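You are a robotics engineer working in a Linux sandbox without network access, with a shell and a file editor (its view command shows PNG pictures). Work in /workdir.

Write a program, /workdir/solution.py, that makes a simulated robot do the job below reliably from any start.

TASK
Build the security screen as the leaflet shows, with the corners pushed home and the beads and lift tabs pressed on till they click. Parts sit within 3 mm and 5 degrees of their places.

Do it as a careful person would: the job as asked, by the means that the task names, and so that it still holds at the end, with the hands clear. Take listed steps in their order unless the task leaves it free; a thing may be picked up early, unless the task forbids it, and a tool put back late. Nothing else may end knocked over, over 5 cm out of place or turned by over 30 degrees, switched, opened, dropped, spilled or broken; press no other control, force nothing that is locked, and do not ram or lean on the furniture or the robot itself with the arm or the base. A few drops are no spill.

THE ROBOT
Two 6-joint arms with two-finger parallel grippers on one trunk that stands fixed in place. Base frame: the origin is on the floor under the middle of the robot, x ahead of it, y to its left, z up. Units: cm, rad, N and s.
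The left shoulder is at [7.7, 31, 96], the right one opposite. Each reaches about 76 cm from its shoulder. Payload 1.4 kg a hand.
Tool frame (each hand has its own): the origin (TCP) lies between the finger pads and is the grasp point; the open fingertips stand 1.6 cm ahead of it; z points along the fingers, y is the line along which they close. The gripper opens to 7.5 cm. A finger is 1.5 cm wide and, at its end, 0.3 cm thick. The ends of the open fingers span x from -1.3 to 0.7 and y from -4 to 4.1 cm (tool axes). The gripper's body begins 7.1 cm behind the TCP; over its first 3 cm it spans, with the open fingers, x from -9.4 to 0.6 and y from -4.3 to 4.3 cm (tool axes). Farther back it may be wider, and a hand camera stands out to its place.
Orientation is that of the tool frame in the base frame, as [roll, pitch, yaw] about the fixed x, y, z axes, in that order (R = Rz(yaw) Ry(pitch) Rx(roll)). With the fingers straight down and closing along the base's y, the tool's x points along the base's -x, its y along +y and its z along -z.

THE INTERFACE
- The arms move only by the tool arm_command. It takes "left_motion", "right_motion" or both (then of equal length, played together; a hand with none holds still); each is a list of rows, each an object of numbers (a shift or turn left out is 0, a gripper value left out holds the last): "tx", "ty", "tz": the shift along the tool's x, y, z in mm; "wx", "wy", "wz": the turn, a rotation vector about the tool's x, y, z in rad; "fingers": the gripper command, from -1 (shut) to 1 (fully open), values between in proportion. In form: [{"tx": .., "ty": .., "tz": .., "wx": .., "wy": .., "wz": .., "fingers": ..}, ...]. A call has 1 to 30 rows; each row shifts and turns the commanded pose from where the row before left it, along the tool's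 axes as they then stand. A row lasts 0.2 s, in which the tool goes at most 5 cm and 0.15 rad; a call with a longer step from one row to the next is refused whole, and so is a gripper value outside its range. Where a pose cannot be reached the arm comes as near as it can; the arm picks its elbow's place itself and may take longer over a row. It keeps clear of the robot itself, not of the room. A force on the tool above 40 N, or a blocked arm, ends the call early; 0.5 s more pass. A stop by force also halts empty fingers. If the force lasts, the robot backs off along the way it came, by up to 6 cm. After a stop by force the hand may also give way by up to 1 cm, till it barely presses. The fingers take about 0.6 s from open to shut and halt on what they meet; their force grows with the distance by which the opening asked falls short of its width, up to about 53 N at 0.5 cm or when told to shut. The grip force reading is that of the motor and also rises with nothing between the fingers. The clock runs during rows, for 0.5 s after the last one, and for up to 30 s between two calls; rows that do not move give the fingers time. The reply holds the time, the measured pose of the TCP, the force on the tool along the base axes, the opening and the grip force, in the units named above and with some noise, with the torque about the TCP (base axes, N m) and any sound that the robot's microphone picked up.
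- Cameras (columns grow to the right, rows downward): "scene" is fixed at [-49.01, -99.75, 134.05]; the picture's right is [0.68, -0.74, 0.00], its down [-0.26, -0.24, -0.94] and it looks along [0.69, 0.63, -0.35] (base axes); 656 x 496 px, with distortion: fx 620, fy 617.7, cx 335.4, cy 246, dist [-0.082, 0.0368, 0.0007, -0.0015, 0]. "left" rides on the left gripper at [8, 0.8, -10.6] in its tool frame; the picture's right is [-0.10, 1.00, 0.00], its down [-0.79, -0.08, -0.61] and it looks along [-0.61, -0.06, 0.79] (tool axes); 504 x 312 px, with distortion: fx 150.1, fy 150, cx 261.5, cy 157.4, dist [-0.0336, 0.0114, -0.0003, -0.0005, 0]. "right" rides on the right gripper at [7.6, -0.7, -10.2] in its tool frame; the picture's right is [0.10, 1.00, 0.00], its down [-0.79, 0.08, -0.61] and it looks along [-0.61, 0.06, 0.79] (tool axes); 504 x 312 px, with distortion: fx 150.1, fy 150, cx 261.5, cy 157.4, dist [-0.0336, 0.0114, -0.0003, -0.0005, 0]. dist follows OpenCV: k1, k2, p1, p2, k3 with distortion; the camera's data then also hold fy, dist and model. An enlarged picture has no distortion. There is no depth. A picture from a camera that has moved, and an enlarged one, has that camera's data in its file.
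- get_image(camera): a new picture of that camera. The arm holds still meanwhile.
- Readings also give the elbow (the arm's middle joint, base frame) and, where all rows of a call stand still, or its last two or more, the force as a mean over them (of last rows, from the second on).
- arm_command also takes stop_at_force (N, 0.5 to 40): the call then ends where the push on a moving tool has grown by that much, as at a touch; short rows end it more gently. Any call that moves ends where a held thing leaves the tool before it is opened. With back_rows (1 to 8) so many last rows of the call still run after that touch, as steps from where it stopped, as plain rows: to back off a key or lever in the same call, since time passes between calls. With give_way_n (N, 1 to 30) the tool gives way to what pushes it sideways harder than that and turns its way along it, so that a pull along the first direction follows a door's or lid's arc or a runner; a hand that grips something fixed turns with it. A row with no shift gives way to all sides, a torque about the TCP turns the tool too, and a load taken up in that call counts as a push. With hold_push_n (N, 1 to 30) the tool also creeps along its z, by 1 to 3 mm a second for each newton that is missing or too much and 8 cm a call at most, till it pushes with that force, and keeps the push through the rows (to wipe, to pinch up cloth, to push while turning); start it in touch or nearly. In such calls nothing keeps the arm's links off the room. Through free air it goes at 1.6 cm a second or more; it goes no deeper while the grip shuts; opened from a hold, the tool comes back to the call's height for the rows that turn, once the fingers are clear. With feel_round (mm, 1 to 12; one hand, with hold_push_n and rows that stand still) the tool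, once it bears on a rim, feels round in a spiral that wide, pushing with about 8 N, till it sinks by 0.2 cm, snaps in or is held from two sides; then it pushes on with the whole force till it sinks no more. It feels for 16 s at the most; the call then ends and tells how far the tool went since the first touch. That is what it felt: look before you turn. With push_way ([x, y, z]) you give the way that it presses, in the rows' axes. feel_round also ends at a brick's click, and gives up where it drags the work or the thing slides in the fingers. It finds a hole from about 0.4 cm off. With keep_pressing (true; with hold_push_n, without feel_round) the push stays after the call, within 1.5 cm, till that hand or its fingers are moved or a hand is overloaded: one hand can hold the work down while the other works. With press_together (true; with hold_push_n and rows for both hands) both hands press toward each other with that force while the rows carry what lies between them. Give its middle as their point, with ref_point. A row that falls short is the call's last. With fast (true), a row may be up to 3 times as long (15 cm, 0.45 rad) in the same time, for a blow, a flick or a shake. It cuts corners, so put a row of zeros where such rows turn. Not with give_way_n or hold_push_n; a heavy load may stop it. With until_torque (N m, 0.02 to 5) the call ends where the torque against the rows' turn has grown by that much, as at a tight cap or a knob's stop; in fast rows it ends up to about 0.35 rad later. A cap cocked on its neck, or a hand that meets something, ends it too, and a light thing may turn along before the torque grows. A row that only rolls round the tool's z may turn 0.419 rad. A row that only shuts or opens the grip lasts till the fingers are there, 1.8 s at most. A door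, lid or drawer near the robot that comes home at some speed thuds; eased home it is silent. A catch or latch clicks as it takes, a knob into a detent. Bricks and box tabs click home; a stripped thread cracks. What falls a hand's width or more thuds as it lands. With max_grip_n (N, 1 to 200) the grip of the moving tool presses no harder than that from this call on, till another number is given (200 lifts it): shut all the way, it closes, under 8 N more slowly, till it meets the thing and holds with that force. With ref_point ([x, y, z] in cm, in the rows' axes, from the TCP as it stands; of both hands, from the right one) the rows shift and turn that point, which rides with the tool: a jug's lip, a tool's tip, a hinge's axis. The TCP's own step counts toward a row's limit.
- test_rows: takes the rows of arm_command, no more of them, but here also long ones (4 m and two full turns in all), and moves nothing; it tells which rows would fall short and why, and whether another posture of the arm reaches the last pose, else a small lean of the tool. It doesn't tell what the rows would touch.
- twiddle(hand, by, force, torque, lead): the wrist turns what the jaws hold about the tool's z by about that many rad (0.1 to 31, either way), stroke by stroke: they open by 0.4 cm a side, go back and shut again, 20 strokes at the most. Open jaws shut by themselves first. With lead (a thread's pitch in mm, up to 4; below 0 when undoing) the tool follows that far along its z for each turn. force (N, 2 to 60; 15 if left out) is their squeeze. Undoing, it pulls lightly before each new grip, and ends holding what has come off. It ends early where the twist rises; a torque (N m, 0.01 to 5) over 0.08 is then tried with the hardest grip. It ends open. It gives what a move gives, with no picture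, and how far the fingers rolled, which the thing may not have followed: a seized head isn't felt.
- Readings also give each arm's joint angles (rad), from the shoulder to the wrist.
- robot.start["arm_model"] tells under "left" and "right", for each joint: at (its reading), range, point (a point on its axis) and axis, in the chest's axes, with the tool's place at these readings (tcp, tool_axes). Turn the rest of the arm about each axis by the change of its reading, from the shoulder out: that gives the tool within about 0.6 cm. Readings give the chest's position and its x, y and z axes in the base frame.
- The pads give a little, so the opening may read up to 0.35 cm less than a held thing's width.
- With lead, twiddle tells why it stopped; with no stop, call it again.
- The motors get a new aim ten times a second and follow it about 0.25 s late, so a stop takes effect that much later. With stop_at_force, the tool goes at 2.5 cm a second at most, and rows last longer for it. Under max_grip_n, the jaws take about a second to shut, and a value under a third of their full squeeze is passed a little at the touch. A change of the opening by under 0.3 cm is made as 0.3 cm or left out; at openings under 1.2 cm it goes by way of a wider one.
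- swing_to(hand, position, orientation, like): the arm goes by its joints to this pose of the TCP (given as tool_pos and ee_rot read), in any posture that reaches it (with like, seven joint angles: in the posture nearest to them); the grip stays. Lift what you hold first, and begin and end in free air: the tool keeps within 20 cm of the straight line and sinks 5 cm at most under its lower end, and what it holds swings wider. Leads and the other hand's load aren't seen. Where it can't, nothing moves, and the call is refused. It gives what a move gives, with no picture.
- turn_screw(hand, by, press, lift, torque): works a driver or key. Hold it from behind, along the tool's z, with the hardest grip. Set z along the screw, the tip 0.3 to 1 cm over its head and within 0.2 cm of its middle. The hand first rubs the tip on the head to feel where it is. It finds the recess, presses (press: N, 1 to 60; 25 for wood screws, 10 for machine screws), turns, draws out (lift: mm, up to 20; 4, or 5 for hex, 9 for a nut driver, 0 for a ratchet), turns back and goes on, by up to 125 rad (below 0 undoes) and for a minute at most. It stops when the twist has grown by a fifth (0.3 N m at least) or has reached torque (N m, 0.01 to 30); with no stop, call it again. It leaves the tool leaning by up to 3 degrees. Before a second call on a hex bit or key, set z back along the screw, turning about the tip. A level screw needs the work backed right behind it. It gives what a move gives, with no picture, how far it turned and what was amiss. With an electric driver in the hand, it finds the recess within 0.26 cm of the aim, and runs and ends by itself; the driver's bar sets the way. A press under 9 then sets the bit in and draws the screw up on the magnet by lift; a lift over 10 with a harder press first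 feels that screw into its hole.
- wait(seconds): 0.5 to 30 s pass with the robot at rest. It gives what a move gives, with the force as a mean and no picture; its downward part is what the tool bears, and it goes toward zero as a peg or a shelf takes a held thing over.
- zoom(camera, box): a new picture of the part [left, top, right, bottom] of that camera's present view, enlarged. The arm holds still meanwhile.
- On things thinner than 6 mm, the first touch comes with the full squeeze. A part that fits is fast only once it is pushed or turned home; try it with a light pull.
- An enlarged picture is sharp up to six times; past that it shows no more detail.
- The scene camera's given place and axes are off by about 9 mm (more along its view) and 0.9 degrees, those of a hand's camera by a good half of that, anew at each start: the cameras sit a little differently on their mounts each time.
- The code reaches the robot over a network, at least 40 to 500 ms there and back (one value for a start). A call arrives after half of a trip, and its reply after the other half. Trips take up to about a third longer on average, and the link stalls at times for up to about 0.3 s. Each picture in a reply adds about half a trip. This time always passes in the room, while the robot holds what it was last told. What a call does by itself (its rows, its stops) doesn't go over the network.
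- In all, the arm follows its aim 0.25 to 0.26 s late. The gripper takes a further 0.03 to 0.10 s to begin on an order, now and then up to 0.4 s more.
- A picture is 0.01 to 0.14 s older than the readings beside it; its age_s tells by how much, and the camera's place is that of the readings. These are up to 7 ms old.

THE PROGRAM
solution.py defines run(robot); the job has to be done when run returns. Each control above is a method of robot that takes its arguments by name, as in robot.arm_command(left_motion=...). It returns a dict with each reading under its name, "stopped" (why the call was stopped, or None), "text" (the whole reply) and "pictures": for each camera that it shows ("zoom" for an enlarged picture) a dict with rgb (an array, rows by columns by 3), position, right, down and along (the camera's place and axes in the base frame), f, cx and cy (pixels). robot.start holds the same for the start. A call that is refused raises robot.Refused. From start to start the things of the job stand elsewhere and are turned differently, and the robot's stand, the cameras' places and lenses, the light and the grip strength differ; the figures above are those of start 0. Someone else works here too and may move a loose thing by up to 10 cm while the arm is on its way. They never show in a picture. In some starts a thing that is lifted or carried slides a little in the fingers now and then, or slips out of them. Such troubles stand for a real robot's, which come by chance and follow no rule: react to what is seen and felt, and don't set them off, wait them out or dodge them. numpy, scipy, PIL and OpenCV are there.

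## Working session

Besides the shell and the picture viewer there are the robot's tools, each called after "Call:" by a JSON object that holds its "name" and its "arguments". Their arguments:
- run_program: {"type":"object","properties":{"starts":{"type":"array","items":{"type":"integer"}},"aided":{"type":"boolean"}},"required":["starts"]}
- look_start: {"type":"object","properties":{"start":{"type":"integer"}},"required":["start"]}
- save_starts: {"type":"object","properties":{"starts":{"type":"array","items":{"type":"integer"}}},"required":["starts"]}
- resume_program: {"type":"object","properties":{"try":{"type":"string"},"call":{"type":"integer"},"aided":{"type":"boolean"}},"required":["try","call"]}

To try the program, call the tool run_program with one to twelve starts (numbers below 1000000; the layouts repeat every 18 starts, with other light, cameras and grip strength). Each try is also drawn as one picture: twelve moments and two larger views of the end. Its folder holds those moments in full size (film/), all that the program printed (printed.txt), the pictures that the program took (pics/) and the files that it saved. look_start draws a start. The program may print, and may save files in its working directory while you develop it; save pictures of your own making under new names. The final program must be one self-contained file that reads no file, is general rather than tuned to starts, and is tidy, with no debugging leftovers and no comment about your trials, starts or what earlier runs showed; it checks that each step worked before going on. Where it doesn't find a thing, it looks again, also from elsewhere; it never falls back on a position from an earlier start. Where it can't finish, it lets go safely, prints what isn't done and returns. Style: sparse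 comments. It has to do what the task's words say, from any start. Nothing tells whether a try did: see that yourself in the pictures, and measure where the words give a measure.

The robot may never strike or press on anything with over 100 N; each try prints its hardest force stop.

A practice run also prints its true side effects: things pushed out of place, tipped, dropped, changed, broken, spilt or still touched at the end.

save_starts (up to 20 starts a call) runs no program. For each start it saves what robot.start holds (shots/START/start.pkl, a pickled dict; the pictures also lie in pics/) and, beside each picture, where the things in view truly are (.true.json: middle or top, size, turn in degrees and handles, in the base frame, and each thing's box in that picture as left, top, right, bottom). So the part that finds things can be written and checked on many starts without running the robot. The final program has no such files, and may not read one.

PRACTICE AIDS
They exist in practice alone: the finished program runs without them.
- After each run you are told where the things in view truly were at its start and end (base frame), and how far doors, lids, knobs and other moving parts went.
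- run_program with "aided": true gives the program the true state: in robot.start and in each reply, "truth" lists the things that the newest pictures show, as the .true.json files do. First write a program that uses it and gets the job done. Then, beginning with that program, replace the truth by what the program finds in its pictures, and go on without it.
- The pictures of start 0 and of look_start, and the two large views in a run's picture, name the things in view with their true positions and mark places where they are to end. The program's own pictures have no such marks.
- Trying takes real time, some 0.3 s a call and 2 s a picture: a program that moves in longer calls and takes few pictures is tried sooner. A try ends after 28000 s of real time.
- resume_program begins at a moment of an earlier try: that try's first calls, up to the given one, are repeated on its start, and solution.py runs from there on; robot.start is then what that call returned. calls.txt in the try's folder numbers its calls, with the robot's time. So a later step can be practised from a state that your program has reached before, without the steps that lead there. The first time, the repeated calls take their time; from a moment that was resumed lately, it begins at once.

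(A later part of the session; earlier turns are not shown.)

```bash
cd /workdir; cat src/i_handle.py
```

```text
# ---------------------------------------------------------------- taking things up and laying them down

def around(point, radius=4.0):
    return np.asarray(point) + radius * np.array([(1, 0, 0), (-1, 0, 0), (0, 1, 0), (0, -1, 0)])


def raised(T, height=HOVER):
    T = np.array(T)
    T[..., 2, 3] += height
    return T


class Handler(Planner):
    def __init__(self, world):
        super().__init__(world)
        self.parts = {}

    @property
    def bench(self):
        """Axes at the fence's middle: x away from the robot, y along the fence."""
        fence = self.world.named("fence")[0].T
        return fence @ flat(0, 0, PI / 2 * np.sign(fence[0, 1]))

    def on_table(self, points, margin=0):
        return (abs(apply(inv(self.bench), points)[..., :2] - (14, 0)) - margin < (24, 59)).all(-1)

    def footprint(self, body, T=None):
        return self.load_dots(body, body.T if T is None else T)[:, :2]

    def in_the_way(self, dots, margin, ignore=()):
        """The groups that lie within that margin of those places on the table."""
        tree = cKDTree(dots[:, :2])
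        return [b for b in self.world.bodies if b.parent is None and b not in ignore
                and tree.query(self.footprint(b))[0].min() < margin]

    def fitting(self, body, grips):
        """The grips in which only the pads touch the body's group."""
        group, keep = body.group, []
        for grip in grips:
            dots = np.vstack([HAND_BALLS, finger_dots(grip.width + 0.3)])
            if gap_to(carry((body.T @ grip.rel)[None], dots), group, 0.5)[0] > 0.1:
                keep.append(grip)
        return keep

    def usable(self, hand, grips, T, ignore):
        """The grips that the hand can have, and rise from, with their body at T."""
        keep = []
        for opening in {grip.opening for grip in grips}:
            alike = [grip for grip in grips if grip.opening == opening]
            poses = T @ np.array([grip.rel for grip in alike])
            gaps = [self.clearance(hand, raised(poses, z), opening, ignore, partner=False) for z in (0, HOVER)]
            keep += [grip for grip, low, high in zip(alike, *gaps) if low > CLEAR and high > 0.6]
        return keep

    def effort(self, hand, grips, poses):
        """For each pose of the body and each grip, its cost, which grows towards the joints' limits."""
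        q, room = hand.joints(np.reshape(poses, (-1, 1, 4, 4)) @ np.array([grip.rel for grip in grips]))
        room = np.minimum(room, q[..., 2] - hand.chain.low[2] - 0.22)
        return np.where(room > 0.04, 0.12 / np.maximum(room, 0.04), np.inf) + [grip.cost / 2 for grip in grips]

    def best_way(self, body, hand, grips, goals, ignore=()):
        """The cost, grip and goal with which the hand best brings the body to one of the goals."""
        group = body.group
        grips = self.usable(hand, grips, body.T, group + list(ignore))
        ways = [(np.inf, None, None)]
        for goal in goals:
            for grip in self.usable(hand, grips, goal, group + list(ignore)):
                ways.append((self.effort(hand, [grip], [body.T, goal]).sum(), grip, goal))
        return min(ways, key=lambda way: way[0])

    def free_places(self, body, upright=None, keep_off=None, count=1500):
        """Poses in which the body would lie clear of all else, and what each costs."""
        base = body.T if upright is None else upright
        dots = self.footprint(body, base)
        centre = dots.mean(0)
        spots = apply(self.bench, self.random.uniform((-9, -50, 0), (28, 58, 0), (count, 3)))
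        turns = self.random.uniform(-PI, PI, count) * self.random.choice([0.2, 1], count)
        moves = np.array([flat(x, y, turn) @ pose((*-centre, 0)) for (x, y, _), turn in zip(spots, turns)])
        dots = dots[np.unique(np.floor(dots / 1.2), axis=0, return_index=True)[1]]
        placed = carry(moves, np.c_[dots, np.full(len(dots), TOP)])
        fine = self.on_table(placed).all(1)
        cost = 0.02 * norm(spots[:, :2] - centre)
        for other in self.world.bodies:
            if other.parent is None and other is not body:
                gap = cKDTree(self.footprint(other)).query(placed[..., :2], distance_upper_bound=12)[0].min(1)
                fine &= gap > (7 if other.name in ("mesh", "leaflet") else 2.6)
                cost += 3 / (gap + 0.1) ** 2
        if keep_off is not None:
            fine &= cKDTree(keep_off[:, :2]).query(placed[..., :2])[0].min(1) > 3.8
        cost += 6 * (cKDTree(self.reserved[:, :2]).query(placed[..., :2])[0].min(1) < 3.8)
        return (moves @ base)[fine], cost[fine]

    def relay(self, body, wanted, keep_off=None):
        """Lays the body somewhere free, if possible where one of the wanted (hand, grips) can take it."""
        poses, cost = self.free_places(body, keep_off=keep_off)
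        group, grips = body.group, self.fitting(body, all_grips(body))
        onward = np.min([self.effort(hand, some, poses).min(1) for hand, some in wanted], axis=0)
        central = 12 + 0.3 * norm(apply(inv(self.bench), poses[:, :3, 3])[:, :2])
        choices = []
        for hand in self.world.hands:
            now = self.usable(hand, grips, body.T, group)
            if now:
                total = cost + np.minimum(onward, central)
                total += (self.effort(hand, now, poses) + self.effort(hand, now, body.T)).min(1)
                choices += [(total[i], i, hand, now) for i in np.argsort(total)[:25] if total[i] < np.inf]
        fallback = None
        for _, i, hand, now in sorted(choices, key=lambda choice: choice[0]):
            grip = self.best_way(body, hand, now, [poses[i]])[1]
            if grip and (onward[i] > central[i] or any(self.usable(h, some, poses[i], group) for h, some in wanted)):
                fallback = hand, grip, poses[i]
                break
            fallback = fallback or grip and (hand, grip, poses[i])
        if not fallback:
            return self.rake(body)
        hand, grip, goal = fallback
        self.pick(hand, body, grip)
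        self.put(hand, goal)

    def rake(self, body):
        """Hooks the fingertips behind a part that can't be gripped, and draws it towards the arm."""
        world, dots, choices = self.world, apply(body.T, body.shape.dots), []
        loose = [b for b in world.named(*LOOSE) if b not in self.parts.values()]
        for hand, turn, aside, (side, tilt) in itertools.product(world.hands, np.arange(-4, 5) * 0.35, (0, -3, 3, -7, 7), HOOKS):
            heading = np.arctan2(*(body.middle - hand.chain.base)[1::-1]) + turn
            axes = flat(*body.middle[:2], heading) @ pose(aside * Y_AXIS)
            local, stroke = apply(inv(axes), dots), -9 * axes[:3, 0]
            if abs(local[:, 1]).min() > 0.8:
                continue
            behind = local[abs(local[:, 1]) < 2, 0].max() + 0.9 + np.tan(tilt + 0.15)
            R, width = (facing(heading - side * PI / 2, 0, side * tilt), 0.3) if side else (facing(heading, tilt), 2.5)
            T = tips_at(apply(axes, behind * X_AXIS), R, 0.4)
            path = [shifted(T, share * stroke + z * UP) for share, z in ((0.25, 0), (0.5, 0), (0.75, 0), (1, 0), (1, HOVER))]
            if (self.clearance(hand, [T, raised(T)], width, partner=False).min() > CLEAR
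                    and self.clearance(hand, path, width, loose, partner=False).min() > CLEAR):
                swept = self.in_the_way(np.vstack([dots + share * stroke for share in np.linspace(0, 0.9, 6)]), 1.0)
                cost = self.effort(hand, [Grip(ORIGIN, 0, 0)], T).sum() + abs(turn) + 0.1 * abs(aside) + tilt
                cost += sum(1 if b in loose else 20 for b in swept) + self.random.uniform(0, 0.5)
                choices.append((cost, hand, T, width, stroke, swept))
        if choices:
            _, hand, T, width, stroke, swept = min(choices, key=lambda choice: choice[0])
            rel = inv(body.T) @ T
            self.travel(hand, raised(T), width)
            world.doubt([body], 0.25, 0.025)
            self.inspect(hand, [body], around(T[:3, 3], 5))
            T = body.T @ rel
            for goal in (raised(T, 2), T, shifted(T, stroke), shifted(T, 0.85 * stroke + HOVER * UP)):
                hand.line(goal, 0.7)
            for moved in [b for b in swept if b in loose]:
                moved.rel = shifted(moved.T, 0.7 * stroke)
                world.forget(moved)
        raise Failed("the %s could not be gripped where it lay" % body.name)

    def take(self, body, goals, grips=None, hands=None, ignore=()):
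        """Gets the body into a hand that can bring it to one of the goals, by way of the table if need be."""
        group = body.group
        grips = self.fitting(body, grips or all_grips(body))
        hands = hands or self.world.hands
        for _ in range(4):
            (_, grip, goal), hand = min(((self.best_way(body, h, grips, goals, ignore), h) for h in hands),
                                        key=lambda way: way[0][0])
            if grip:
                self.pick(hand, body, grip)
                return hand, goal
            wanted = [(h, self.usable(h, grips, goal, group + list(ignore))) for h in hands for goal in goals]
            wanted = [(h, some) for h, some in wanted if some]
            if not wanted:
                break
            self.relay(body, wanted, self.footprint(body, goals[0]))
        raise Failed("no grip brings the %s to its place" % body.name)

    def clear(self, dots, ignore=()):
        """Moves loose parts off those places."""
        for _ in range(10):
            loose = [b for b in self.in_the_way(dots, 2.6, ignore) if b.name not in FIXTURES + ("mesh",)]
            if not loose:
                return
            body = min(loose, key=lambda b: b.middle[0])
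            self.relay(body, [(self.world.left, self.fitting(body, all_grips(body)))], dots)
        raise Failed("the work place can't be cleared")

    def inspect(self, hand, bodies, *subjects, wide=True):
        """Looks, and makes sure that those bodies are where they are taken to be."""
        world, known, lost = self.world, [body.rel for body in bodies], []
        world.look(hand, *subjects, wide=wide)
        for body, before in zip(bodies, known):
            lying = body.name != "mesh" and (body.parent is None or body.points[:, 2].min() < TOP + 0.6)
            for spread in (0.3, 0.9, 0.3, 0):
                score, amount, _ = world.agreement(hand, world.pictures, [body])
                steady = norm(between(before, body.rel) * [1, 1, 1, 4, 4, 4]) < 0.25
                if amount < 2 or not spread or steady and score > 0.55:
                    break
                before = body.rel
                world.refit(hand, [body], spread, lying)
            built_in = "mesh" in self.parts and body in self.parts.values()
            if score < 0.35 and amount >= 2 and body.name in LOOSE and not built_in:
                lost.append(body)
        strays = world.strays(hand) if wide and world.bodies else []
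        for body in lost + [b for b in strays if b not in [*bodies, *self.parts.values()] and b.name in LOOSE]:
            if not isinstance(body.parent, Hand):
                world.forget(body)
        if lost:
            raise Failed("the %s is not where it was" % lost[0].name)

    def pick(self, hand, body, grip, lift=HOVER):
        self.travel(hand, raised(body.T @ grip.rel), grip.opening)
        self.world.doubt(body.group, 0.25, 0.025)
        self.inspect(hand, [body], around(apply(body.T @ grip.rel, (0, 0, 1)), 5))
        doubtful = self.world.agreement(hand, self.world.pictures, [body])[0] < 0.55
        try:
            if not self.descend(hand, body.T @ grip.rel):
                raise Failed("the fingers met something at the %s" % body.name)
            self.close_on(hand, body, grip.width)
        except Failed:
            if doubtful and body.name in LOOSE and body not in self.parts.values():
                self.world.forget(body)
            raise
        self.world.look(hand, around(apply(hand.T, (0, 0, 1)), 6), wide=False)
        if lift:
            hand.line(raised(hand.T, lift), 1.0)

    def descend(self, hand, T):
        """Brings the open fingers down to T; tells whether they got there."""
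        hand.line(raised(T, 2))
        hand.settle(raised(T, 2), 0.25, 2)
        hand.glide(raised(T, 0.05))
        return hand.settle(T, 0.1, 4) < 0.3 or hand.settle(T, 0.25, 3) < 0.35

    def close_on(self, hand, body, width):
        T = hand.T
        try:
            hand.set_width(0)
            gripped = -0.4 < hand.width - width < 0.2
        except Failed:
            hand.line(raised(T, 0.2), 0.4)
            gripped = False
        if not gripped:
            hand.set_width(width + 1.4)
            raise Failed("the fingers missed the %s" % body.name)
        self.world.hold(hand, body)
        hand.grip_width = hand.width

    def bring(self, hand, goal, height=HOVER, others=()):
        """Carries the held body to above that pose, and sees how it sits in the fingers there."""
        self.travel(hand, raised(goal @ inv(hand.held.rel), height))
        self.check_load(hand, height, others)

    def check_load(self, hand, height=HOVER, others=()):
        body = hand.held
        if abs(hand.width - hand.grip_width) > 0.3:
            raise Failed("the %s slipped from the fingers" % body.name)
        self.world.doubt(body.group, 0.08, 0.01, lying=False)
        self.inspect(hand, [body, *others], np.vstack([around(apply(hand.T, (0, 0, 1)) - z * UP, 6) for z in (0, height)]))

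    def lower(self, hand, goal, within=0.12):
        T = goal @ inv(hand.held.rel)
        hand.line(raised(T, 1.8))
        hand.glide(raised(T, 0.05))
        if hand.settle(T, within, 4) > 0.85:
            raise Failed("the %s met something on its way down" % hand.held.name)

    def release(self, hand, level=TOP, spare=1.4, others=()):
        body = hand.held
        hand.set_width(hand.width + spare)
        self.world.let_go(hand, level)
        hand.line(raised(hand.T), 1.2)
        self.inspect(hand, [body, *others], around(hand.T[:3, 3] - (HOVER + 1) * UP, 6))

    def put(self, hand, goal, slide=(0, 0, 0)):
        """Lays the held body down and slides it the last of the way."""
        start = shifted(goal, -np.array(slide))
        self.bring(hand, start)
        self.lower(hand, start)
        if any(slide):
            hand.line(goal @ inv(hand.held.rel), 0.3)
            hand.settle(goal @ inv(hand.held.rel), 0.08, 2)
        self.release(hand)

    def bring_aside(self, hand, attitudes, spare):
        """Carries the held body to above a free place, in the first attitude that has one; gives the tool's pose there."""
        body = hand.held
        if hand.T[2, 3] < TOP + 5:
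            hand.line(raised(hand.T), 1.0)
        for T in attitudes:
            poses, cost = self.free_places(body, raised(T, TOP - apply(T, body.shape.points)[:, 2].min()))
            cost += 0.3 * (abs(norm(poses[:, :2, 3] - hand.chain.base[:2]) - 36) - 6).clip(0)
            tools = poses[np.argsort(cost)] @ inv(body.rel)
            fine = np.minimum(*[self.clearance(hand, raised(tools, z), hand.width + spare, partner=False) for z in (0.2, 5)]) > CLEAR
            if fine.any():
                self.travel(hand, raised(tools[fine][0], 5))
                return tools[fine][0]
        raise Failed("there is no place for the %s" % body.name)

    def set_aside(self, hand):
        """Lowers the held body on to a free place until it is felt to rest."""
        T = self.bring_aside(hand, [resting(hand.held, hand.held.T), hand.held.T], 1.5)
        for height in np.arange(2.5, -1.1, -0.4):
            hand.line(raised(T, height), 0.8)
            if hand.push[2] < -3 and hand.T[2, 3] > T[2, 3] + height + 0.3:
                break

    def empty(self, hand):
        """Lays down what the hand holds, unless it is the mesh, and lifts the hand clear."""
        world, body = self.world, hand.held
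        if body:
            if hand.width < hand.grip_width - 0.5:
                hand.held = None
                for member in set(body.group) & set(world.bodies):
                    world.forget(member)
            elif body.name == "mesh":
                hand.line(raised(hand.T, max(0, TOP + 7 - body.points[:, 2].min())), 0.6)
            else:
                if body.points[:, 2].min() > TOP + 0.3:
                    self.set_aside(hand)
                hand.set_width(hand.width + 1.2)
                world.let_go(hand)
        if hand.T[2, 3] < TOP + 5:
            hand.line(raised(hand.T), 1.0)
```

```bash
cd /workdir; cat src/a_math.py src/c_shapes.py src/e_hand.py src/n_job.py src/h_grips.py
```

```text
import itertools
from collections import Counter, namedtuple
from contextlib import suppress

import cv2
import numpy as np
from scipy import ndimage
from scipy.spatial import ConvexHull, cKDTree
from scipy.spatial.distance import cdist
from scipy.spatial.transform import Rotation

PI = np.pi
DEG = PI / 180
UP = np.array([0.0, 0.0, 1.0])
ORIGIN = np.eye(4)


# ---------------------------------------------------------------- poses

def rot(vector):
    return cv2.Rodrigues(np.asarray(vector, float))[0]


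def rotvec(matrix):
    return Rotation.from_matrix(matrix[:3, :3]).as_rotvec()


def pose(position=(0, 0, 0), rotation=None):
    T = np.eye(4)
    T[:3, 3] = position
    if rotation is not None:
        T[:3, :3] = rotation
    return T


def flat(x, y, yaw, z=0.0):
    return pose((x, y, z), rot((0, 0, yaw)))


def inv(T):
    return pose(-T[:3, :3].T @ T[:3, 3], T[:3, :3].T)


def apply(T, points):
    return np.asarray(points, float) @ T[:3, :3].T + T[:3, 3]


def yaw_of(T):
    return np.arctan2(T[1, 0], T[0, 0])


def wrap(angle):
    return (angle + PI) % (2 * PI) - PI


def norm(vector):
    return np.linalg.norm(vector, axis=-1)


def unit(vector):
    vector = np.asarray(vector, float)
    return vector / (norm(vector)[..., None] + 1e-12)


def grid(xs, ys, z=0.0):
    return np.stack(np.meshgrid(np.arange(*xs), np.arange(*ys), z, indexing="ij"), -1).reshape(-1, 3)


def shifted(T, shift):
    return pose(T[:3, 3] + shift, T[:3, :3])


def nudged(T, step):
    """T shifted by step[:3] and turned about its own origin by step[3:], in base axes."""
    return pose(T[:3, 3] + step[:3], rot(step[3:]) @ T[:3, :3])


def between(A, B):
    """The step for which nudged(A, step) is B."""
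    return np.r_[B[:3, 3] - A[:3, 3], rotvec(B[:3, :3] @ A[:3, :3].T)]


# ---------------------------------------------------------------- shapes (cm)

class Solid:
    """A convex piece: its corners, face planes and sharp edges."""

    def __init__(self, points, sharp=True):
        points = np.array(points, float)
        hull = ConvexHull(points)
        self.points = points[hull.vertices]
        self.planes = np.unique(hull.equations.round(6) + 0.0, axis=0)
        on = np.abs(self.points @ self.planes[:, :3].T + self.planes[:, 3]) < 1e-4
        pairs = itertools.combinations(range(len(self.points)), 2) if sharp else ()
        self.edges = [self.points[[i, j]] for i, j in pairs if (on[i] & on[j]).sum() > 1]

    def gap(self, points):
        return (points @ self.planes[:, :3].T + self.planes[:, 3]).max(-1)

    def entry(self, eye, rays, grow=0.0):
        """How far along each ray it enters the piece; inf for a miss."""
        rate = rays @ self.planes[:, :3].T + 1e-12
        at = (grow - self.planes[:, :3] @ eye - self.planes[:, 3]) / rate
        near = np.where(rate < 0, at, 0).max(1)
        far = np.where(rate > 0, at, np.inf).min(1)
        return np.where(near < far, near, np.inf)


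class Shape:
    """A union of convex pieces, with the creases of its surface as straight segments."""

    def __init__(self, *solids):
        self.solids = solids
        self.points = np.vstack([s.points for s in solids])
        self.middle = (self.points.min(0) + self.points.max(0)) / 2
        edges = []
        turn = (np.arange(24) + 0.5) * PI / 12
        for a, b in (edge for s in solids for edge in s.edges):
            n = max(2, int(round(norm(b - a) / 0.05)))
            across = np.linalg.svd((b - a)[None])[2][1:]
            ring = 0.01 * np.c_[np.cos(turn), np.sin(turn)] @ across
            along = a + (b - a) * ((np.arange(n) + 0.5) / n)[:, None]
            filled = (self.gap(along[:, None] + ring) < 0).mean(1)
            for run in ndimage.find_objects(ndimage.label((abs(filled - 0.5) > 0.05) & (filled < 0.95))[0]):
                ends = a + (b - a) * np.array([[run[0].start], [run[0].stop]]) / n
                if not any(norm(ends.mean(0) - e.mean(0)) < 0.02 for e in edges):
                    edges.append(ends)
        self.edges = np.array(edges).reshape(-1, 2, 3)
        dots = np.vstack([self.points] + [np.linspace(a, b, int(norm(b - a)) + 2) for s in solids for a, b in s.edges])
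        self.dots = dots[np.unique(np.floor(dots / 0.7), axis=0, return_index=True)[1]]

    def gap(self, points):
        return np.min([s.gap(points) for s in self.solids], axis=0)


def box(xs, ys, zs, sharp=True):
    return Solid(list(itertools.product(xs, ys, zs)), sharp)


def plate(xs, ys, height):
    """A low box, whose lower edges are lost in its shadow."""
    solid = box(xs, ys, (0, height))
    solid.edges = [edge for edge in solid.edges if edge[:, 2].min() > 0]
    return solid


def peg(x, y, radius, low, high):
    ring = [(x + radius * np.cos(a), y + radius * np.sin(a)) for a in np.arange(8) * PI / 4]
    return Solid([(*p, z) for p in ring for z in (low, high)], sharp=False)


LONG, SHORT, TUBE, HEIGHT, FLANGE, LEDGE = 21.6, 14.6, 2.0, 1.4, 1.2, 0.25
SHOULDER, TANG, STUD = 2.2, 2.2, 6.0


def rail_shape(length, studs=()):
    """Origin under the tube's middle, x along it, the flange towards +y."""
    xs = (-length / 2, length / 2)
    walls = [box(xs, ys, (0, HEIGHT)) for ys in ((-1, -0.82), (0.82, 1))]
    walls += [box(xs, (-1, 1), zs) for zs in ((0, 0.18), (HEIGHT - 0.18, HEIGHT))]
    core = box((xs[0] + 2.4, xs[1] - 2.4), (-1, 1), (0, HEIGHT), False)
    return Shape(*walls, core, plate(xs, (1, 1 + FLANGE), LEDGE), *[peg(x, 0, 0.25, HEIGHT, 1.9) for x in studs])


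def corner_shape():
    """Origin under the crossing of the tubes' axes, tangs along +x and +y."""
    tang = [(x, y * (0.78 - cut), 0.7 + z * (0.48 - cut)) for y in (-1, 1) for z in (-1, 1)
            for x, cut in ((SHOULDER, 0), (SHOULDER + TANG - 0.2, 0), (SHOULDER + TANG, 0.18))]
    return Shape(box((-1, SHOULDER), (-1, 1), (0, HEIGHT)), box((-1, 1), (1, SHOULDER), (0, HEIGHT)),
                 plate((1, SHOULDER), (1, SHOULDER), LEDGE), Solid(tang), Solid(np.array(tang)[:, [1, 0, 2]]))


def bead_shape(length):
    section = [(a * y, 0.6 + b * z) for y, z in ((0.55, 0.5), (0.45, 0.6)) for a in (-1, 1) for b in (-1, 1)]
    return Shape(Solid([(x, *p) for x in (-length / 2, length / 2) for p in section]))


def tab_shape():
    """Origin at the mouth of the hole for the stud, the fin up and along x."""
    xs, ys = (-1.4, 1.4), (-0.8, 0.8)
    foot = [box(*sides, (0, 0.6)) for s in (-1, 1) for sides in (((0.29 * s, 1.4 * s), ys), (xs, (0.29 * s, 0.8 * s)))]
    return Shape(*foot, box(xs, ys, (0.6, 1.0)), box(xs, (-0.17, 0.17), (1.0, 2.0)))


SHAPES = {
    "studded rail": rail_shape(LONG, (-STUD, STUD)),
    "top rail": rail_shape(LONG),
    "short rail": rail_shape(SHORT),
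    "corner": corner_shape(),
    "short bead": bead_shape(16.8),
    "black bead": bead_shape(21.4),
    "brown bead": bead_shape(21.4),
    "tab": tab_shape(),
    "fence": Shape(plate((-9.5, 9.5), (-1.1, 1.1), 0.4), *[peg(x, 0, 0.35, 0.4, 0.6) for x in (-7.5, 0, 7.5)]),
    "stand": Shape(box((-7, 7), (-2.8, 2.8), (0, 3.2))),
    "leaflet": Shape(Solid([(x, y, z) for y in (-21, 21) for x, z in ((0, 0), (9.65, 26.5), (19.3, 0))])),
    "mesh": Shape(box((-11.85, 11.85), (-8.35, 8.35), (0, 0.2))),
    "laid mesh": Shape(box((-12, 12), (-8.5, 8.5), (0, 0.2), False)),
}


def finger_shape(side, spare=0.0):
    """In tool axes, with the pad at y = 0."""
    levels = [(TIP + spare, 0.0, 0.27, -0.57), (-1.1, 0.02, 0.75, -2.85), (-4.7, 0.3, 2.23, -5.9), (-7.1, 0.3, 2.25, -9.5)]
    return Shape(*[Solid([(x, side * y, z) for z, inner, outer, back in pair for y in (inner - spare, outer + spare)
                          for x in (0.57 + spare, back - spare)], sharp=not spare) for pair in zip(levels, levels[1:])])


TIP = 1.6
FINGERS = {side: finger_shape(side) for side in (-1, 1)}
FINGER_COVERS = {side: finger_shape(side, 0.1) for side in (-1, 1)}
PALM = Shape(box((-9.8, 1.0), (-5, 5), (-9.6, -6.9), False), box((-7.8, -1), (-3.4, 3.4), (-27, -9), False))
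CAMERA_BOOM = Shape(box((-1, 11), (-2.5, 2.5), (-14, -9.5), False))


# ---------------------------------------------------------------- one arm

TOP = 74.0
OPEN = 7.5
ROW_KEYS = ("tx", "ty", "tz", "wx", "wy", "wz")

# What separates an arm's readings from its true pose, and how large each part may be.
OFFSET, SAG, STRETCH, BASE, TOOL, MOUNT, SLACK = (slice(a, b) for a, b in (
    (0, 6), (6, 10), (10, 16), (16, 19), (19, 22), (22, 28), (28, 34)))
ARM_SPREAD = np.r_[0.007, 0.005, 0.007, 0.05, 0.03, 0.04, 0.0003, 0.0006, 0.0025, 0.005, [0.004] * 4, 0.01, 0.002,
                   [0.15] * 3, 0.25, 0.12, 0.35, 0.4, 0.4, 1.2, [0.006] * 3, [0.07] * 3, [0.0035] * 3]
MID_POSTURE = np.array([0, 0.8, 1.3, 1.0, 0, 0])
STIFFNESS = np.array([8000, 8000, 8000, 1000, 1000, 1000])  # N cm per rad
FRICTION = np.array([0.15, 0.42, 0.33, 0.42, 0.27, 0.24]) * DEG  # how far a moving joint trails its command
SHORT_STEP = np.array([0.7, 0.9, 0.6, 0.5, 0.7, 0.6])  # the share of that which shows in short steps
FLEX = 0.07  # the links' unread bending, as a share of the joints' give


class Failed(Exception):
    pass


class Hand:
    def __init__(self, robot, side):
        self.robot, self.side = robot, side
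        self.chain = Chain(robot.start["arm_model"][side], np.array(robot.start["chest position"]))
        self.out = np.sign(self.chain.base[1])
        self.error = np.zeros(len(ARM_SPREAD))
        self.error[SAG] = 0, 0, 0.0085, 0.015
        self.mount = np.eye(4)
        self.covers = [Body("cover", np.eye(4), FINGER_COVERS[s], self) for s in (-1, 1)]
        self.palm = Body("palm", np.eye(4), PALM, self)
        self.boom = Body("boom", np.eye(4), CAMERA_BOOM, self)
        self.held = self.slot = None
        self.bend, self.lead = np.zeros(6), np.zeros(6)
        self.clicked, self.swaying, self.out_of_step = False, False, True
        self.take_reading(robot.start)
        self.mount = inv(self.read) @ Picture(robot.start["pictures"][side]).given
        self.update()
        self.command, self.looked_from = self.read, self.q

    def take_reading(self, reply):
        turn = Rotation.from_euler("xyz", reply[self.side + "_ee_rot"]).as_matrix()
        self.read = pose(reply[self.side + "_tool_pos"], turn)
        self.q = self.chain.from_reading(reply[self.side + "_joint angles"])
        self.width = reply[self.side + "_width"]
        for sign, cover in zip((-1, 1), self.covers):
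            cover.rel = pose((0, sign * self.width / 2, 0))
        self.update()

    def joint_errors(self, q):
        points, axes, T = self.chain.frames(q)
        centres = np.vstack([(points[1:4] + points[2:5]) / 2, points[4] + 6 * T[:3, 2]])
        weights = np.array([0.144, 0.096, 0.046, 0.108])
        load = np.array([np.cross(UP, weights[min(j - 1, 3):] @ (centres[min(j - 1, 3):] - points[j])) @ axes[j]
                         for j in range(1, 5)])
        return self.error[OFFSET] + np.r_[0, self.error[SAG] * load, 0] + self.error[STRETCH] * (q - MID_POSTURE)

    def update(self):
        """Works out the true poses of tool and camera from the readings."""
        self.true_q = self.q + self.joint_errors(self.q) - self.bend
        T = nudged(self.chain.forward(self.true_q), between(self.chain.forward(self.q), self.read))
        self.T = nudged(shifted(T, self.error[BASE]) @ pose(self.error[TOOL]), self.error[SLACK])
        self.camera = self.T @ self.mount @ nudged(np.eye(4), self.error[MOUNT])

    def sensitivity(self):
        """How tool and camera shift, and turn about the base frame's origin, with each of the arm's errors."""
        kept, T, camera = self.error, self.T, self.camera
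        columns = []
        for step in np.eye(len(kept)) * 1e-6:
            self.error = kept + step
            self.update()
            columns.append(np.r_[between(ORIGIN, self.T @ inv(T)), between(ORIGIN, self.camera @ inv(camera))] / 1e-6)
        self.error = kept
        self.update()
        return np.split(np.array(columns).T, 2)

    def reading_for(self, T):
        T = shifted(nudged(T, -self.error[SLACK]) @ pose(-self.error[TOOL]), -self.error[BASE])
        q = self.chain.inverse(T)[0]
        return self.chain.forward(q - self.joint_errors(q - self.error[OFFSET]))

    def joints(self, T):
        """True joint angles for true poses, and the angle left to the nearest limit."""
        T = np.array(T)
        T[..., :3, 3] -= self.error[BASE]
        q, room = self.chain.inverse(T)
        motor = q - self.error[OFFSET]
        return q, np.minimum(room + 0.03, np.minimum(motor - self.chain.low, self.chain.high - motor).min(-1))

    def rows(self, commands, width=None):
        rows = []
        for command in commands:
            step, self.command = inv(self.command) @ command, command
            rows.append(dict(zip(ROW_KEYS, map(float, np.r_[10 * step[:3, 3], rotvec(step)]))))
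            if width is not None:
                rows[-1]["fingers"] = float(np.clip(2 * width / OPEN - 1, -1, 1))
        return rows

    def send(self, commands, width=None, **options):
        angles, room = self.chain.inverse(np.array([self.command, *commands]))
        if room[1:].min() < 0.01:
            angles = angles.clip(self.chain.low + 0.01, self.chain.high - 0.01)
            commands = self.paced([self.chain.forward(q) for q in angles[1:]], 4.8)
        for step in np.diff(angles, axis=0):
            self.lead = np.clip(self.lead + step, -FRICTION, FRICTION)
        self.swaying = norm(angles[-1] - angles[-2]) > 0.03
        for start in range(0, len(commands), 30):
            before, rows = self.command, self.rows(commands[start:start + 30], width)
            try:
                reply = self.robot.arm_command(**{self.side + "_motion": rows}, **options)
            except self.robot.Refused:
                self.command = before
                raise Failed("a move of the %s arm was refused" % self.side)
            self.take_reading(reply)
            self.clicked |= "snap" in reply["text"] or "click" in reply["text"]
            if reply["stopped"] or self.side + " hand out of reach" in reply["text"]:
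                self.command, self.bend, self.out_of_step = self.read, np.zeros(6), True
                self.update()
                raise Failed("the %s arm was stopped" % self.side)

    def calm(self):
        for _ in range(6):
            if self.swaying:
                before = self.read
                self.take_reading(self.robot.wait(seconds=0.5))
                self.swaying = norm(between(before, self.read) * [1, 1, 1, 15, 15, 15]) > 0.08

    def catch_up(self):
        """The commanded pose is never read out; it shows in where the tool hangs in free air."""
        self.calm()
        shown = self.chain.forward(self.chain.inverse(self.read)[0] + self.lead)
        self.command = nudged(self.command, between(self.command, shown) * (1 if self.out_of_step else 0.4))
        self.out_of_step = False

    def paced(self, targets, pace, turn=0.145):
        commands = [self.command]
        for target in targets:
            last, step = commands[-1], between(commands[-1], target)
            swing = np.ptp(self.chain.inverse(np.array([last, target]))[0], axis=0).max()
            count = int(max(norm(step[:3]) / pace, norm(step[3:]) / turn, swing / 0.2)) + 1
            commands += [nudged(last, step * k / count) for k in range(1, count + 1)]
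        return commands[1:]

    def ramp(self, command, pace=1.5):
        self.send(self.paced([command], pace, 0.1))

    def follow(self, path, pace, width=None):
        self.send(self.paced([self.reading_for(T) for T in path], pace), width)

    def line(self, T, pace=1.5):
        self.bend = np.zeros(6)
        now, goal = self.chain.inverse(np.array([self.read, self.reading_for(T)]))[0]
        self.ramp(self.chain.forward(goal + np.clip(goal - now, -FRICTION, FRICTION)), pace)

    def step(self, command, pace=1.5):
        """Goes to that command, and past it by the slack of the joints that turn back."""
        now, goal = self.chain.inverse(np.array([self.command, command]))[0]
        slack = FRICTION * np.sign(goal - now) - self.lead
        self.ramp(self.chain.forward(goal + slack * np.minimum(2 * abs(goal - now) / FRICTION, SHORT_STEP)), pace)

    def glide(self, T, pace=0.8):
        """Goes to T, keeping the lead that the command already has."""
        self.step(nudged(self.command, between(self.T, T)), pace)

    def settle(self, T, within=0.05, tries=5, at=(0, 0, 0), onward=()):
        """Leads the command past T until the joints' friction has let that point of the tool get there.
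        From having gone too far in the onward directions it doesn't come back."""
        point = pose(at)
        for _ in range(tries):
            for way in onward:
                T = shifted(T, way * max(0, between(T, self.T)[:3] @ way - 0.03))
            miss = between(self.T @ point, T @ point)
            if norm(miss[:3]) < within and norm(miss[3:]) < max(within / 8, 0.006) or norm(self.push) > 5:
                break
            self.step(nudged(self.command @ point, np.clip(0.5 + norm(miss[:3]), 0.6, 0.85) * miss) @ inv(point))
        return norm(between(self.T @ point, T @ point)[:3])

    def bear_down(self, force, depth):
        """Lowers the tool until it rests on something with about that force, by that depth at most."""
        heights, free = [np.inf, self.T[2, 3]], np.clip(self.push[2], -1.5, -0.8)
        for _ in range(int(depth / 0.15) + 14):
            if self.push[2] < free - force and heights[-2] - heights[-1] < 0.07 or heights[-1] < heights[1] - depth:
                break
            self.ramp(shifted(self.command, -0.15 * UP))
            heights.append(self.T[2, 3])

    def compliance(self, q):
        """How far each joint gives to a force at the fingertips."""
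        points, axes, T = self.chain.frames(q)
        return np.cross(axes, apply(T, (0, 0, 1.1)) - points) / STIFFNESS[:, None]

    @property
    def push(self):
        """The force with which the fingertips press, told by how far the joints trail their command."""
        lag, give = self.chain.inverse(self.command)[0] - self.q, self.compliance(self.true_q)
        return np.linalg.solve(give.T @ give + 2e-6 * np.eye(3), give.T @ lag)

    def strength(self, T, way):
        """The force that can be asked along that way at T before a joint's command meets its limit."""
        q = self.chain.inverse(self.reading_for(T))[0]
        give = self.compliance(q) @ way
        return np.min(np.where(give > 0, self.chain.high - 0.04 - q, q - self.chain.low - 0.04) / (abs(give) + 1e-9))

    def press(self, T, force):
        """Winds the joints up so that the tool, resting at T, presses with that force and stays upright."""
        q = self.chain.inverse(self.reading_for(T))[0]
        force = unit(force) * np.clip(self.strength(T, unit(force)), 0, norm(force))
        give = self.compliance(self.true_q) @ force
        start = self.chain.inverse(self.command)[0]
        count = int(norm((q + give - start) * [40, 40, 30, 20, 20, 10]) / 1.0) + 1
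        self.bend = FLEX * give
        self.send([self.chain.forward(angles) for angles in np.linspace(start, q + give, count + 1)[1:]])

    def set_width(self, width, force=200):
        self.send([self.command], width, max_grip_n=force)
        for _ in range(4):
            before = self.width
            if abs(before - width) < 0.15:
                break
            self.send([self.command])
            if abs(before - self.width) < 0.05:
                break


# ---------------------------------------------------------------- the job

class Job(Fitter):
    def review(self):
        """Tells from where the parts lie which seats are taken."""
        self.parts = {}
        for seat, (name, _, anchor) in SEATS.items():
            for body in self.world.named(name):
                if seat not in self.parts and body not in self.parts.values() and anchor in [None, *self.parts]:
                    self.parts[seat], body.riders = body, []
                    if not self.seated(seat):
                        del self.parts[seat]
                    elif body.fast:
                        self.fasten(seat)

    def seated(self, seat):
        """Whether a part is in its seat, or lined up in front of it."""
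        part, anchor = self.parts[seat], SEATS[seat].anchor
        for joint in {(seat, anchor), (anchor, seat)} & set(JOINTS):
            return self.engaged(joint) or (abs(self.play(*joint) - (RUN_UP, 0, 0)) < (1.2, 0.8, 0.15)).all()
        turns = FLIPS if seat == "mesh" else [flat(0, 0, turn) for turn in (0, PI * (seat not in SIDES))]
        misses = np.array([between(self.seat_of(seat), part.T @ turn) for turn in turns]).reshape(-1, 2, 3)
        return (norm(misses) < (8 if seat in SIDES else 1.5, 0.3)).all(1).any()

    def recover(self):
        for hand in self.world.hands:
            self.empty(hand)
        if not self.world.right.held:
            with suppress(Failed):
                self.park(self.world.right)
        self.find_missing()
        self.review()
        if self.parts and not self.world.right.held:
            self.view_frame(0.5)
            self.review()

    def steps(self):
        return [(self.lay_rail, "bottom rail"), *[(self.fit_corner, seat) for seat in CORNERS[:2]],
                (self.fit_side, "left rail"), (self.fit_side, "right rail"),
                (self.lay_rail, "top rail"), *[step for seat in CORNERS[2:] for step in ((self.draw_back,), (self.fit_corner, seat))],
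                (self.fit_top,), (self.square_up,), (self.lay_mesh,), (self.seat_mesh,), (self.square_up,),
                *[(self.fit_bead, seat) for seat in SEATS if "bead" in seat],
                (self.fit_tab, "left tab"), (self.fit_tab, "right tab"), (self.square_up,)]

    def perform(self, step, *seat):
        self.find_missing()
        step(*seat)

    def work(self):
        """Goes through the steps; after a mishap it takes stock and goes on with what is left."""
        mishaps = Counter()
        while sum(mishaps.values()) < 25 and max(mishaps.values(), default=0) < 8:
            step = None
            try:
                if mishaps:
                    self.recover()
                else:
                    self.survey()
                for step in self.steps():
                    self.perform(*step)
                return True
            except (Failed, LookupError, ValueError) as mishap:
                print("Taking stock, since %s." % mishap)
                mishaps[step] += 1
        return False

    def withdraw(self, hand):
        self.empty(hand)
        if hand.held:
            self.bring(hand, self.mesh_home, 6.5)
            self.lower(hand, self.mesh_home)
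            hand.set_width(3.0)
            self.world.place(hand.held, self.mesh_home)
            hand.held = None
            hand.line(raised(hand.T, 13))
        self.park(hand)


def run(robot):
    cv2.setNumThreads(1)
    job = Job(World(robot))
    built = job.work()
    for hand in job.world.hands:
        with suppress(Failed):
            job.withdraw(hand)
    missing = [seat for seat in SEATS if seat not in job.parts or seat not in SIDES + CORNERS and not job.done(seat)]
    print("The screen is built." if built else "Not done: " + (", ".join(missing) or "pushing the corners home"))


# ---------------------------------------------------------------- grips

X_AXIS, Y_AXIS = np.eye(3)[:2]
RAILS = ("studded rail", "top rail", "short rail")
BEADS = ("short bead", "black bead", "brown bead")
LOOSE = RAILS + BEADS + ("corner", "tab")
FIXTURES = ("fence", "stand", "leaflet")
TILTS = np.array([-25, -15, -7, 0, 7, 14, 21, 28, 35, 41]) * DEG
HOOKS = [(0, tilt) for tilt in TILTS[3:9]] + list(itertools.product((-1, 1), np.array([32, 40, 47, 53]) * DEG))
HOVER = 3.5
CLEAR = 0.2


class Grip:
    """A tool pose, relative to a body, at which the jaws close on it."""

    def __init__(self, rel, width, cost):
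        self.rel, self.width, self.cost = rel, width, cost
        self.opening = width + (1.4 if width > 0.5 else 1.0)


def tips_at(point, rotation, height):
    """The tool pose that has the fingertips round that point, their lowest corner at that height."""
    ends = np.array([(x, y, TIP) for x in (-0.57, 0.57) for y in (-0.27, 0.27)]) @ rotation.T
    position = point - rotation @ (0, 0, TIP - 0.4)
    position[2] = TOP + height - ends[:, 2].min()
    return pose(position, rotation)


def grips_at(body, middle, axis, width, height, cost=0.0, tilts=TILTS):
    """Grips that close along an axis of a lying body."""
    across, back = body.T[:3, :3] @ axis, inv(body.T)
    headings = np.arctan2(across[1], across[0]) + np.array([-PI / 2, PI / 2])
    return [Grip(back @ tips_at(apply(body.T, middle), facing(heading, tilt), height), width, cost + 2 * tilt ** 2)
            for heading in headings for tilt in tilts]


def corner_grips(corner, axis):
    """Between the end of the tang along that axis and the face behind it."""
    return grips_at(corner, 1.7 * axis, axis, 5.4, 0.2)


def rail_grips(rail, place, cost=0.0):
    return [grip for height, extra in ((LEDGE + 0.17, 0), (0.65, 1.5))
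            for grip in grips_at(rail, (place, 0, 0), Y_AXIS, TUBE, height, cost + extra)]


def all_grips(body):
    if body.name == "corner":
        return (corner_grips(body, X_AXIS) + grips_at(body, (3.3, 0, 0), Y_AXIS, 1.56, 0.2, 3)
                + corner_grips(body, Y_AXIS) + grips_at(body, (0, 3.3, 0), X_AXIS, 1.56, 0.2, 3))
    if body.name == "tab":
        axis, width, heights = (Y_AXIS, 1.6, (1.0, 1.5)) if abs(body.T[2, 0]) > 0.9 else (X_AXIS, 2.8, (0.2, 0.4))
        return [g for z in (0.6, 0.8) for height in heights for g in grips_at(body, (0, 0, z), axis, width, height, height)]
    grips = []
    for place in (body.shape.points[:, 0].max() - 1.3) * np.array([0, -0.3, 0.3, -0.65, 0.65, -1, 1]):
        cost = 0.04 * place ** 2
        grips += rail_grips(body, place, cost) if body.name in RAILS else grips_at(body, (place, 0, 0), Y_AXIS, 1.1, 0.25, cost)
    return grips
```

```bash
cd /workdir; cat exp/roll.py; cat /tmp/f.py; nproc; ls runs | tail -20
```

```text
# drill: roll beads over
def _bead_truth(job, bead, tag):
    th = [t for t in all_truth(job.world.robot.last) if 'bead' in t['name']]
    if th:
        t = min(th, key=lambda t: norm(np.array(t['centre']) - bead.middle))
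        log('TRUTH', tag, t['centre'], t['yaw'], t['tilt'], 'mine', bead.middle, round(yaw_of(bead.T) / DEG))
def roll_v(self, hand, v):
    log('roll_over', v)
    bead = hand.held
    name, rel, level = bead.name, bead.rel, resting(bead, bead.T)
    T = self.bring_aside(hand, [level @ pose(rotation=rot(lean * DEG * X_AXIS)) for lean in (64, 61, 58, 55, 52)], 0.3)
    self.descend(hand, T)
    hand.bear_down(1.0, 0.6)
    back = -np.sign(hand.T[2, 1]) * unit(hand.T[:3, 1] * [1, 1, 0])
    with suppress(Failed):
        if v == 0:
            hand.set_width(hand.width + 0.35)
            hand.ramp(shifted(hand.command, 2.5 * back), 0.4)
        elif v == 1:
            hand.send([hand.command] * 2, 0, max_grip_n=1)
            hand.ramp(shifted(hand.command, 2.5 * back), 0.4)
        else:
            rows = hand.rows([shifted(hand.command, k * back) for k in (0.8, 1.8, 2.8, 3.8, 4.8)])
            for row in rows[3:]: row['fingers'] = 2 * (hand.grip_width + 0.35) / OPEN - 1
            hand.take_reading(hand.robot.arm_command(left_motion=rows))
    hand.set_width(hand.grip_width + 0.4)
    self.world.let_go(hand)
    hand.line(raised(hand.T), 1.2)
    self.world.forget(bead)
    self.find_missing()
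    bead = min(self.world.named(name), key=lambda b: norm(b.middle - (T @ rel)[:3, 3]))
    self.world.place(bead, bead.T @ flat(0, 0, PI * (bead.T[:3, 0] @ (T @ rel)[:3, 0] < 0)))
    return bead
def run(robot):
    robot = Rec(robot); job = Job(World(robot)); world = job.world; hand = world.left
    job.survey()
    for _ in range(4):
        try: job.find_missing(); break
        except Failed as e: log('FAILED', e)
    checkpoint('found', job, robot)
    job.clear(job.reserved[:, :2])
    name, seat = 'brown bead', 'bottom bead'
    for k in range(15):
        if Rec.n > 900: return
        try:
            job.find_missing(); bead = world.named(name)[0]
            goals = [raised(job.site @ SEATS[seat].place, 0.6) @ flat(0, 0, turn) for turn in (0, PI)]
            goal = job.take(bead, goals, bead_grips(bead), [hand])[1]
            job.bring(hand, goal, 2.4)
            log('ROLL', name, k % 3, 'width', hand.grip_width)
            _bead_truth(job, roll_v(job, hand, k % 3), 'after')
        except Failed as e:
            log('FAILED', e); checkpoint('fail', job, robot)
            try: job.recover()
            except Failed as e: log('FAILED', e)
exec(open('/workdir/dev.py').read())
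import re
for run in sys.argv[1:]:
    L=open(f'/workdir/runs/{run}/log.txt').read()
    starts=[int(x) for x in re.findall(r'\[(\d+) \d+\] roll_over',L)]
    cur=None
    for n,name,k,r in each(run):
        if n in starts: cur=[n]; pos=None
        if cur is None or name=='zoom': continue
        th=[t for t in all_truth(r) if 'long' in t['name']]
        P=np.array(r['left_tool_pos']); R=Rotation.from_euler('xyz',r['left_ee_rot']).as_matrix()
        if th:
            t=min(th,key=lambda t:norm(np.array(t['centre'])-P))
            if norm(np.array(t['centre'])-P)<9 and (P[2]<78 or len(cur)>1): cur.append('%s/%.1f/w%.1f/L%d'%(t['tilt'],t['centre'][2]-74,r['left_width'],np.degrees(np.arcsin(R[2,1]))))
        if r['left_width']>1.3 and P[2]>77.5 or n>cur[0]+25:
            print(run[-3:],cur[0],' '.join(cur[1:][-6:])); cur=None
2
032_start99
033_start114
033_start115
033_start116
033_start117
033_start118
033_start119
033_start120
033_start121
033_start122
033_start123
033_start124
033_start125
034_start116
034_start118
034_start121
034_start124
035_start116
035_start121
035_start122
```

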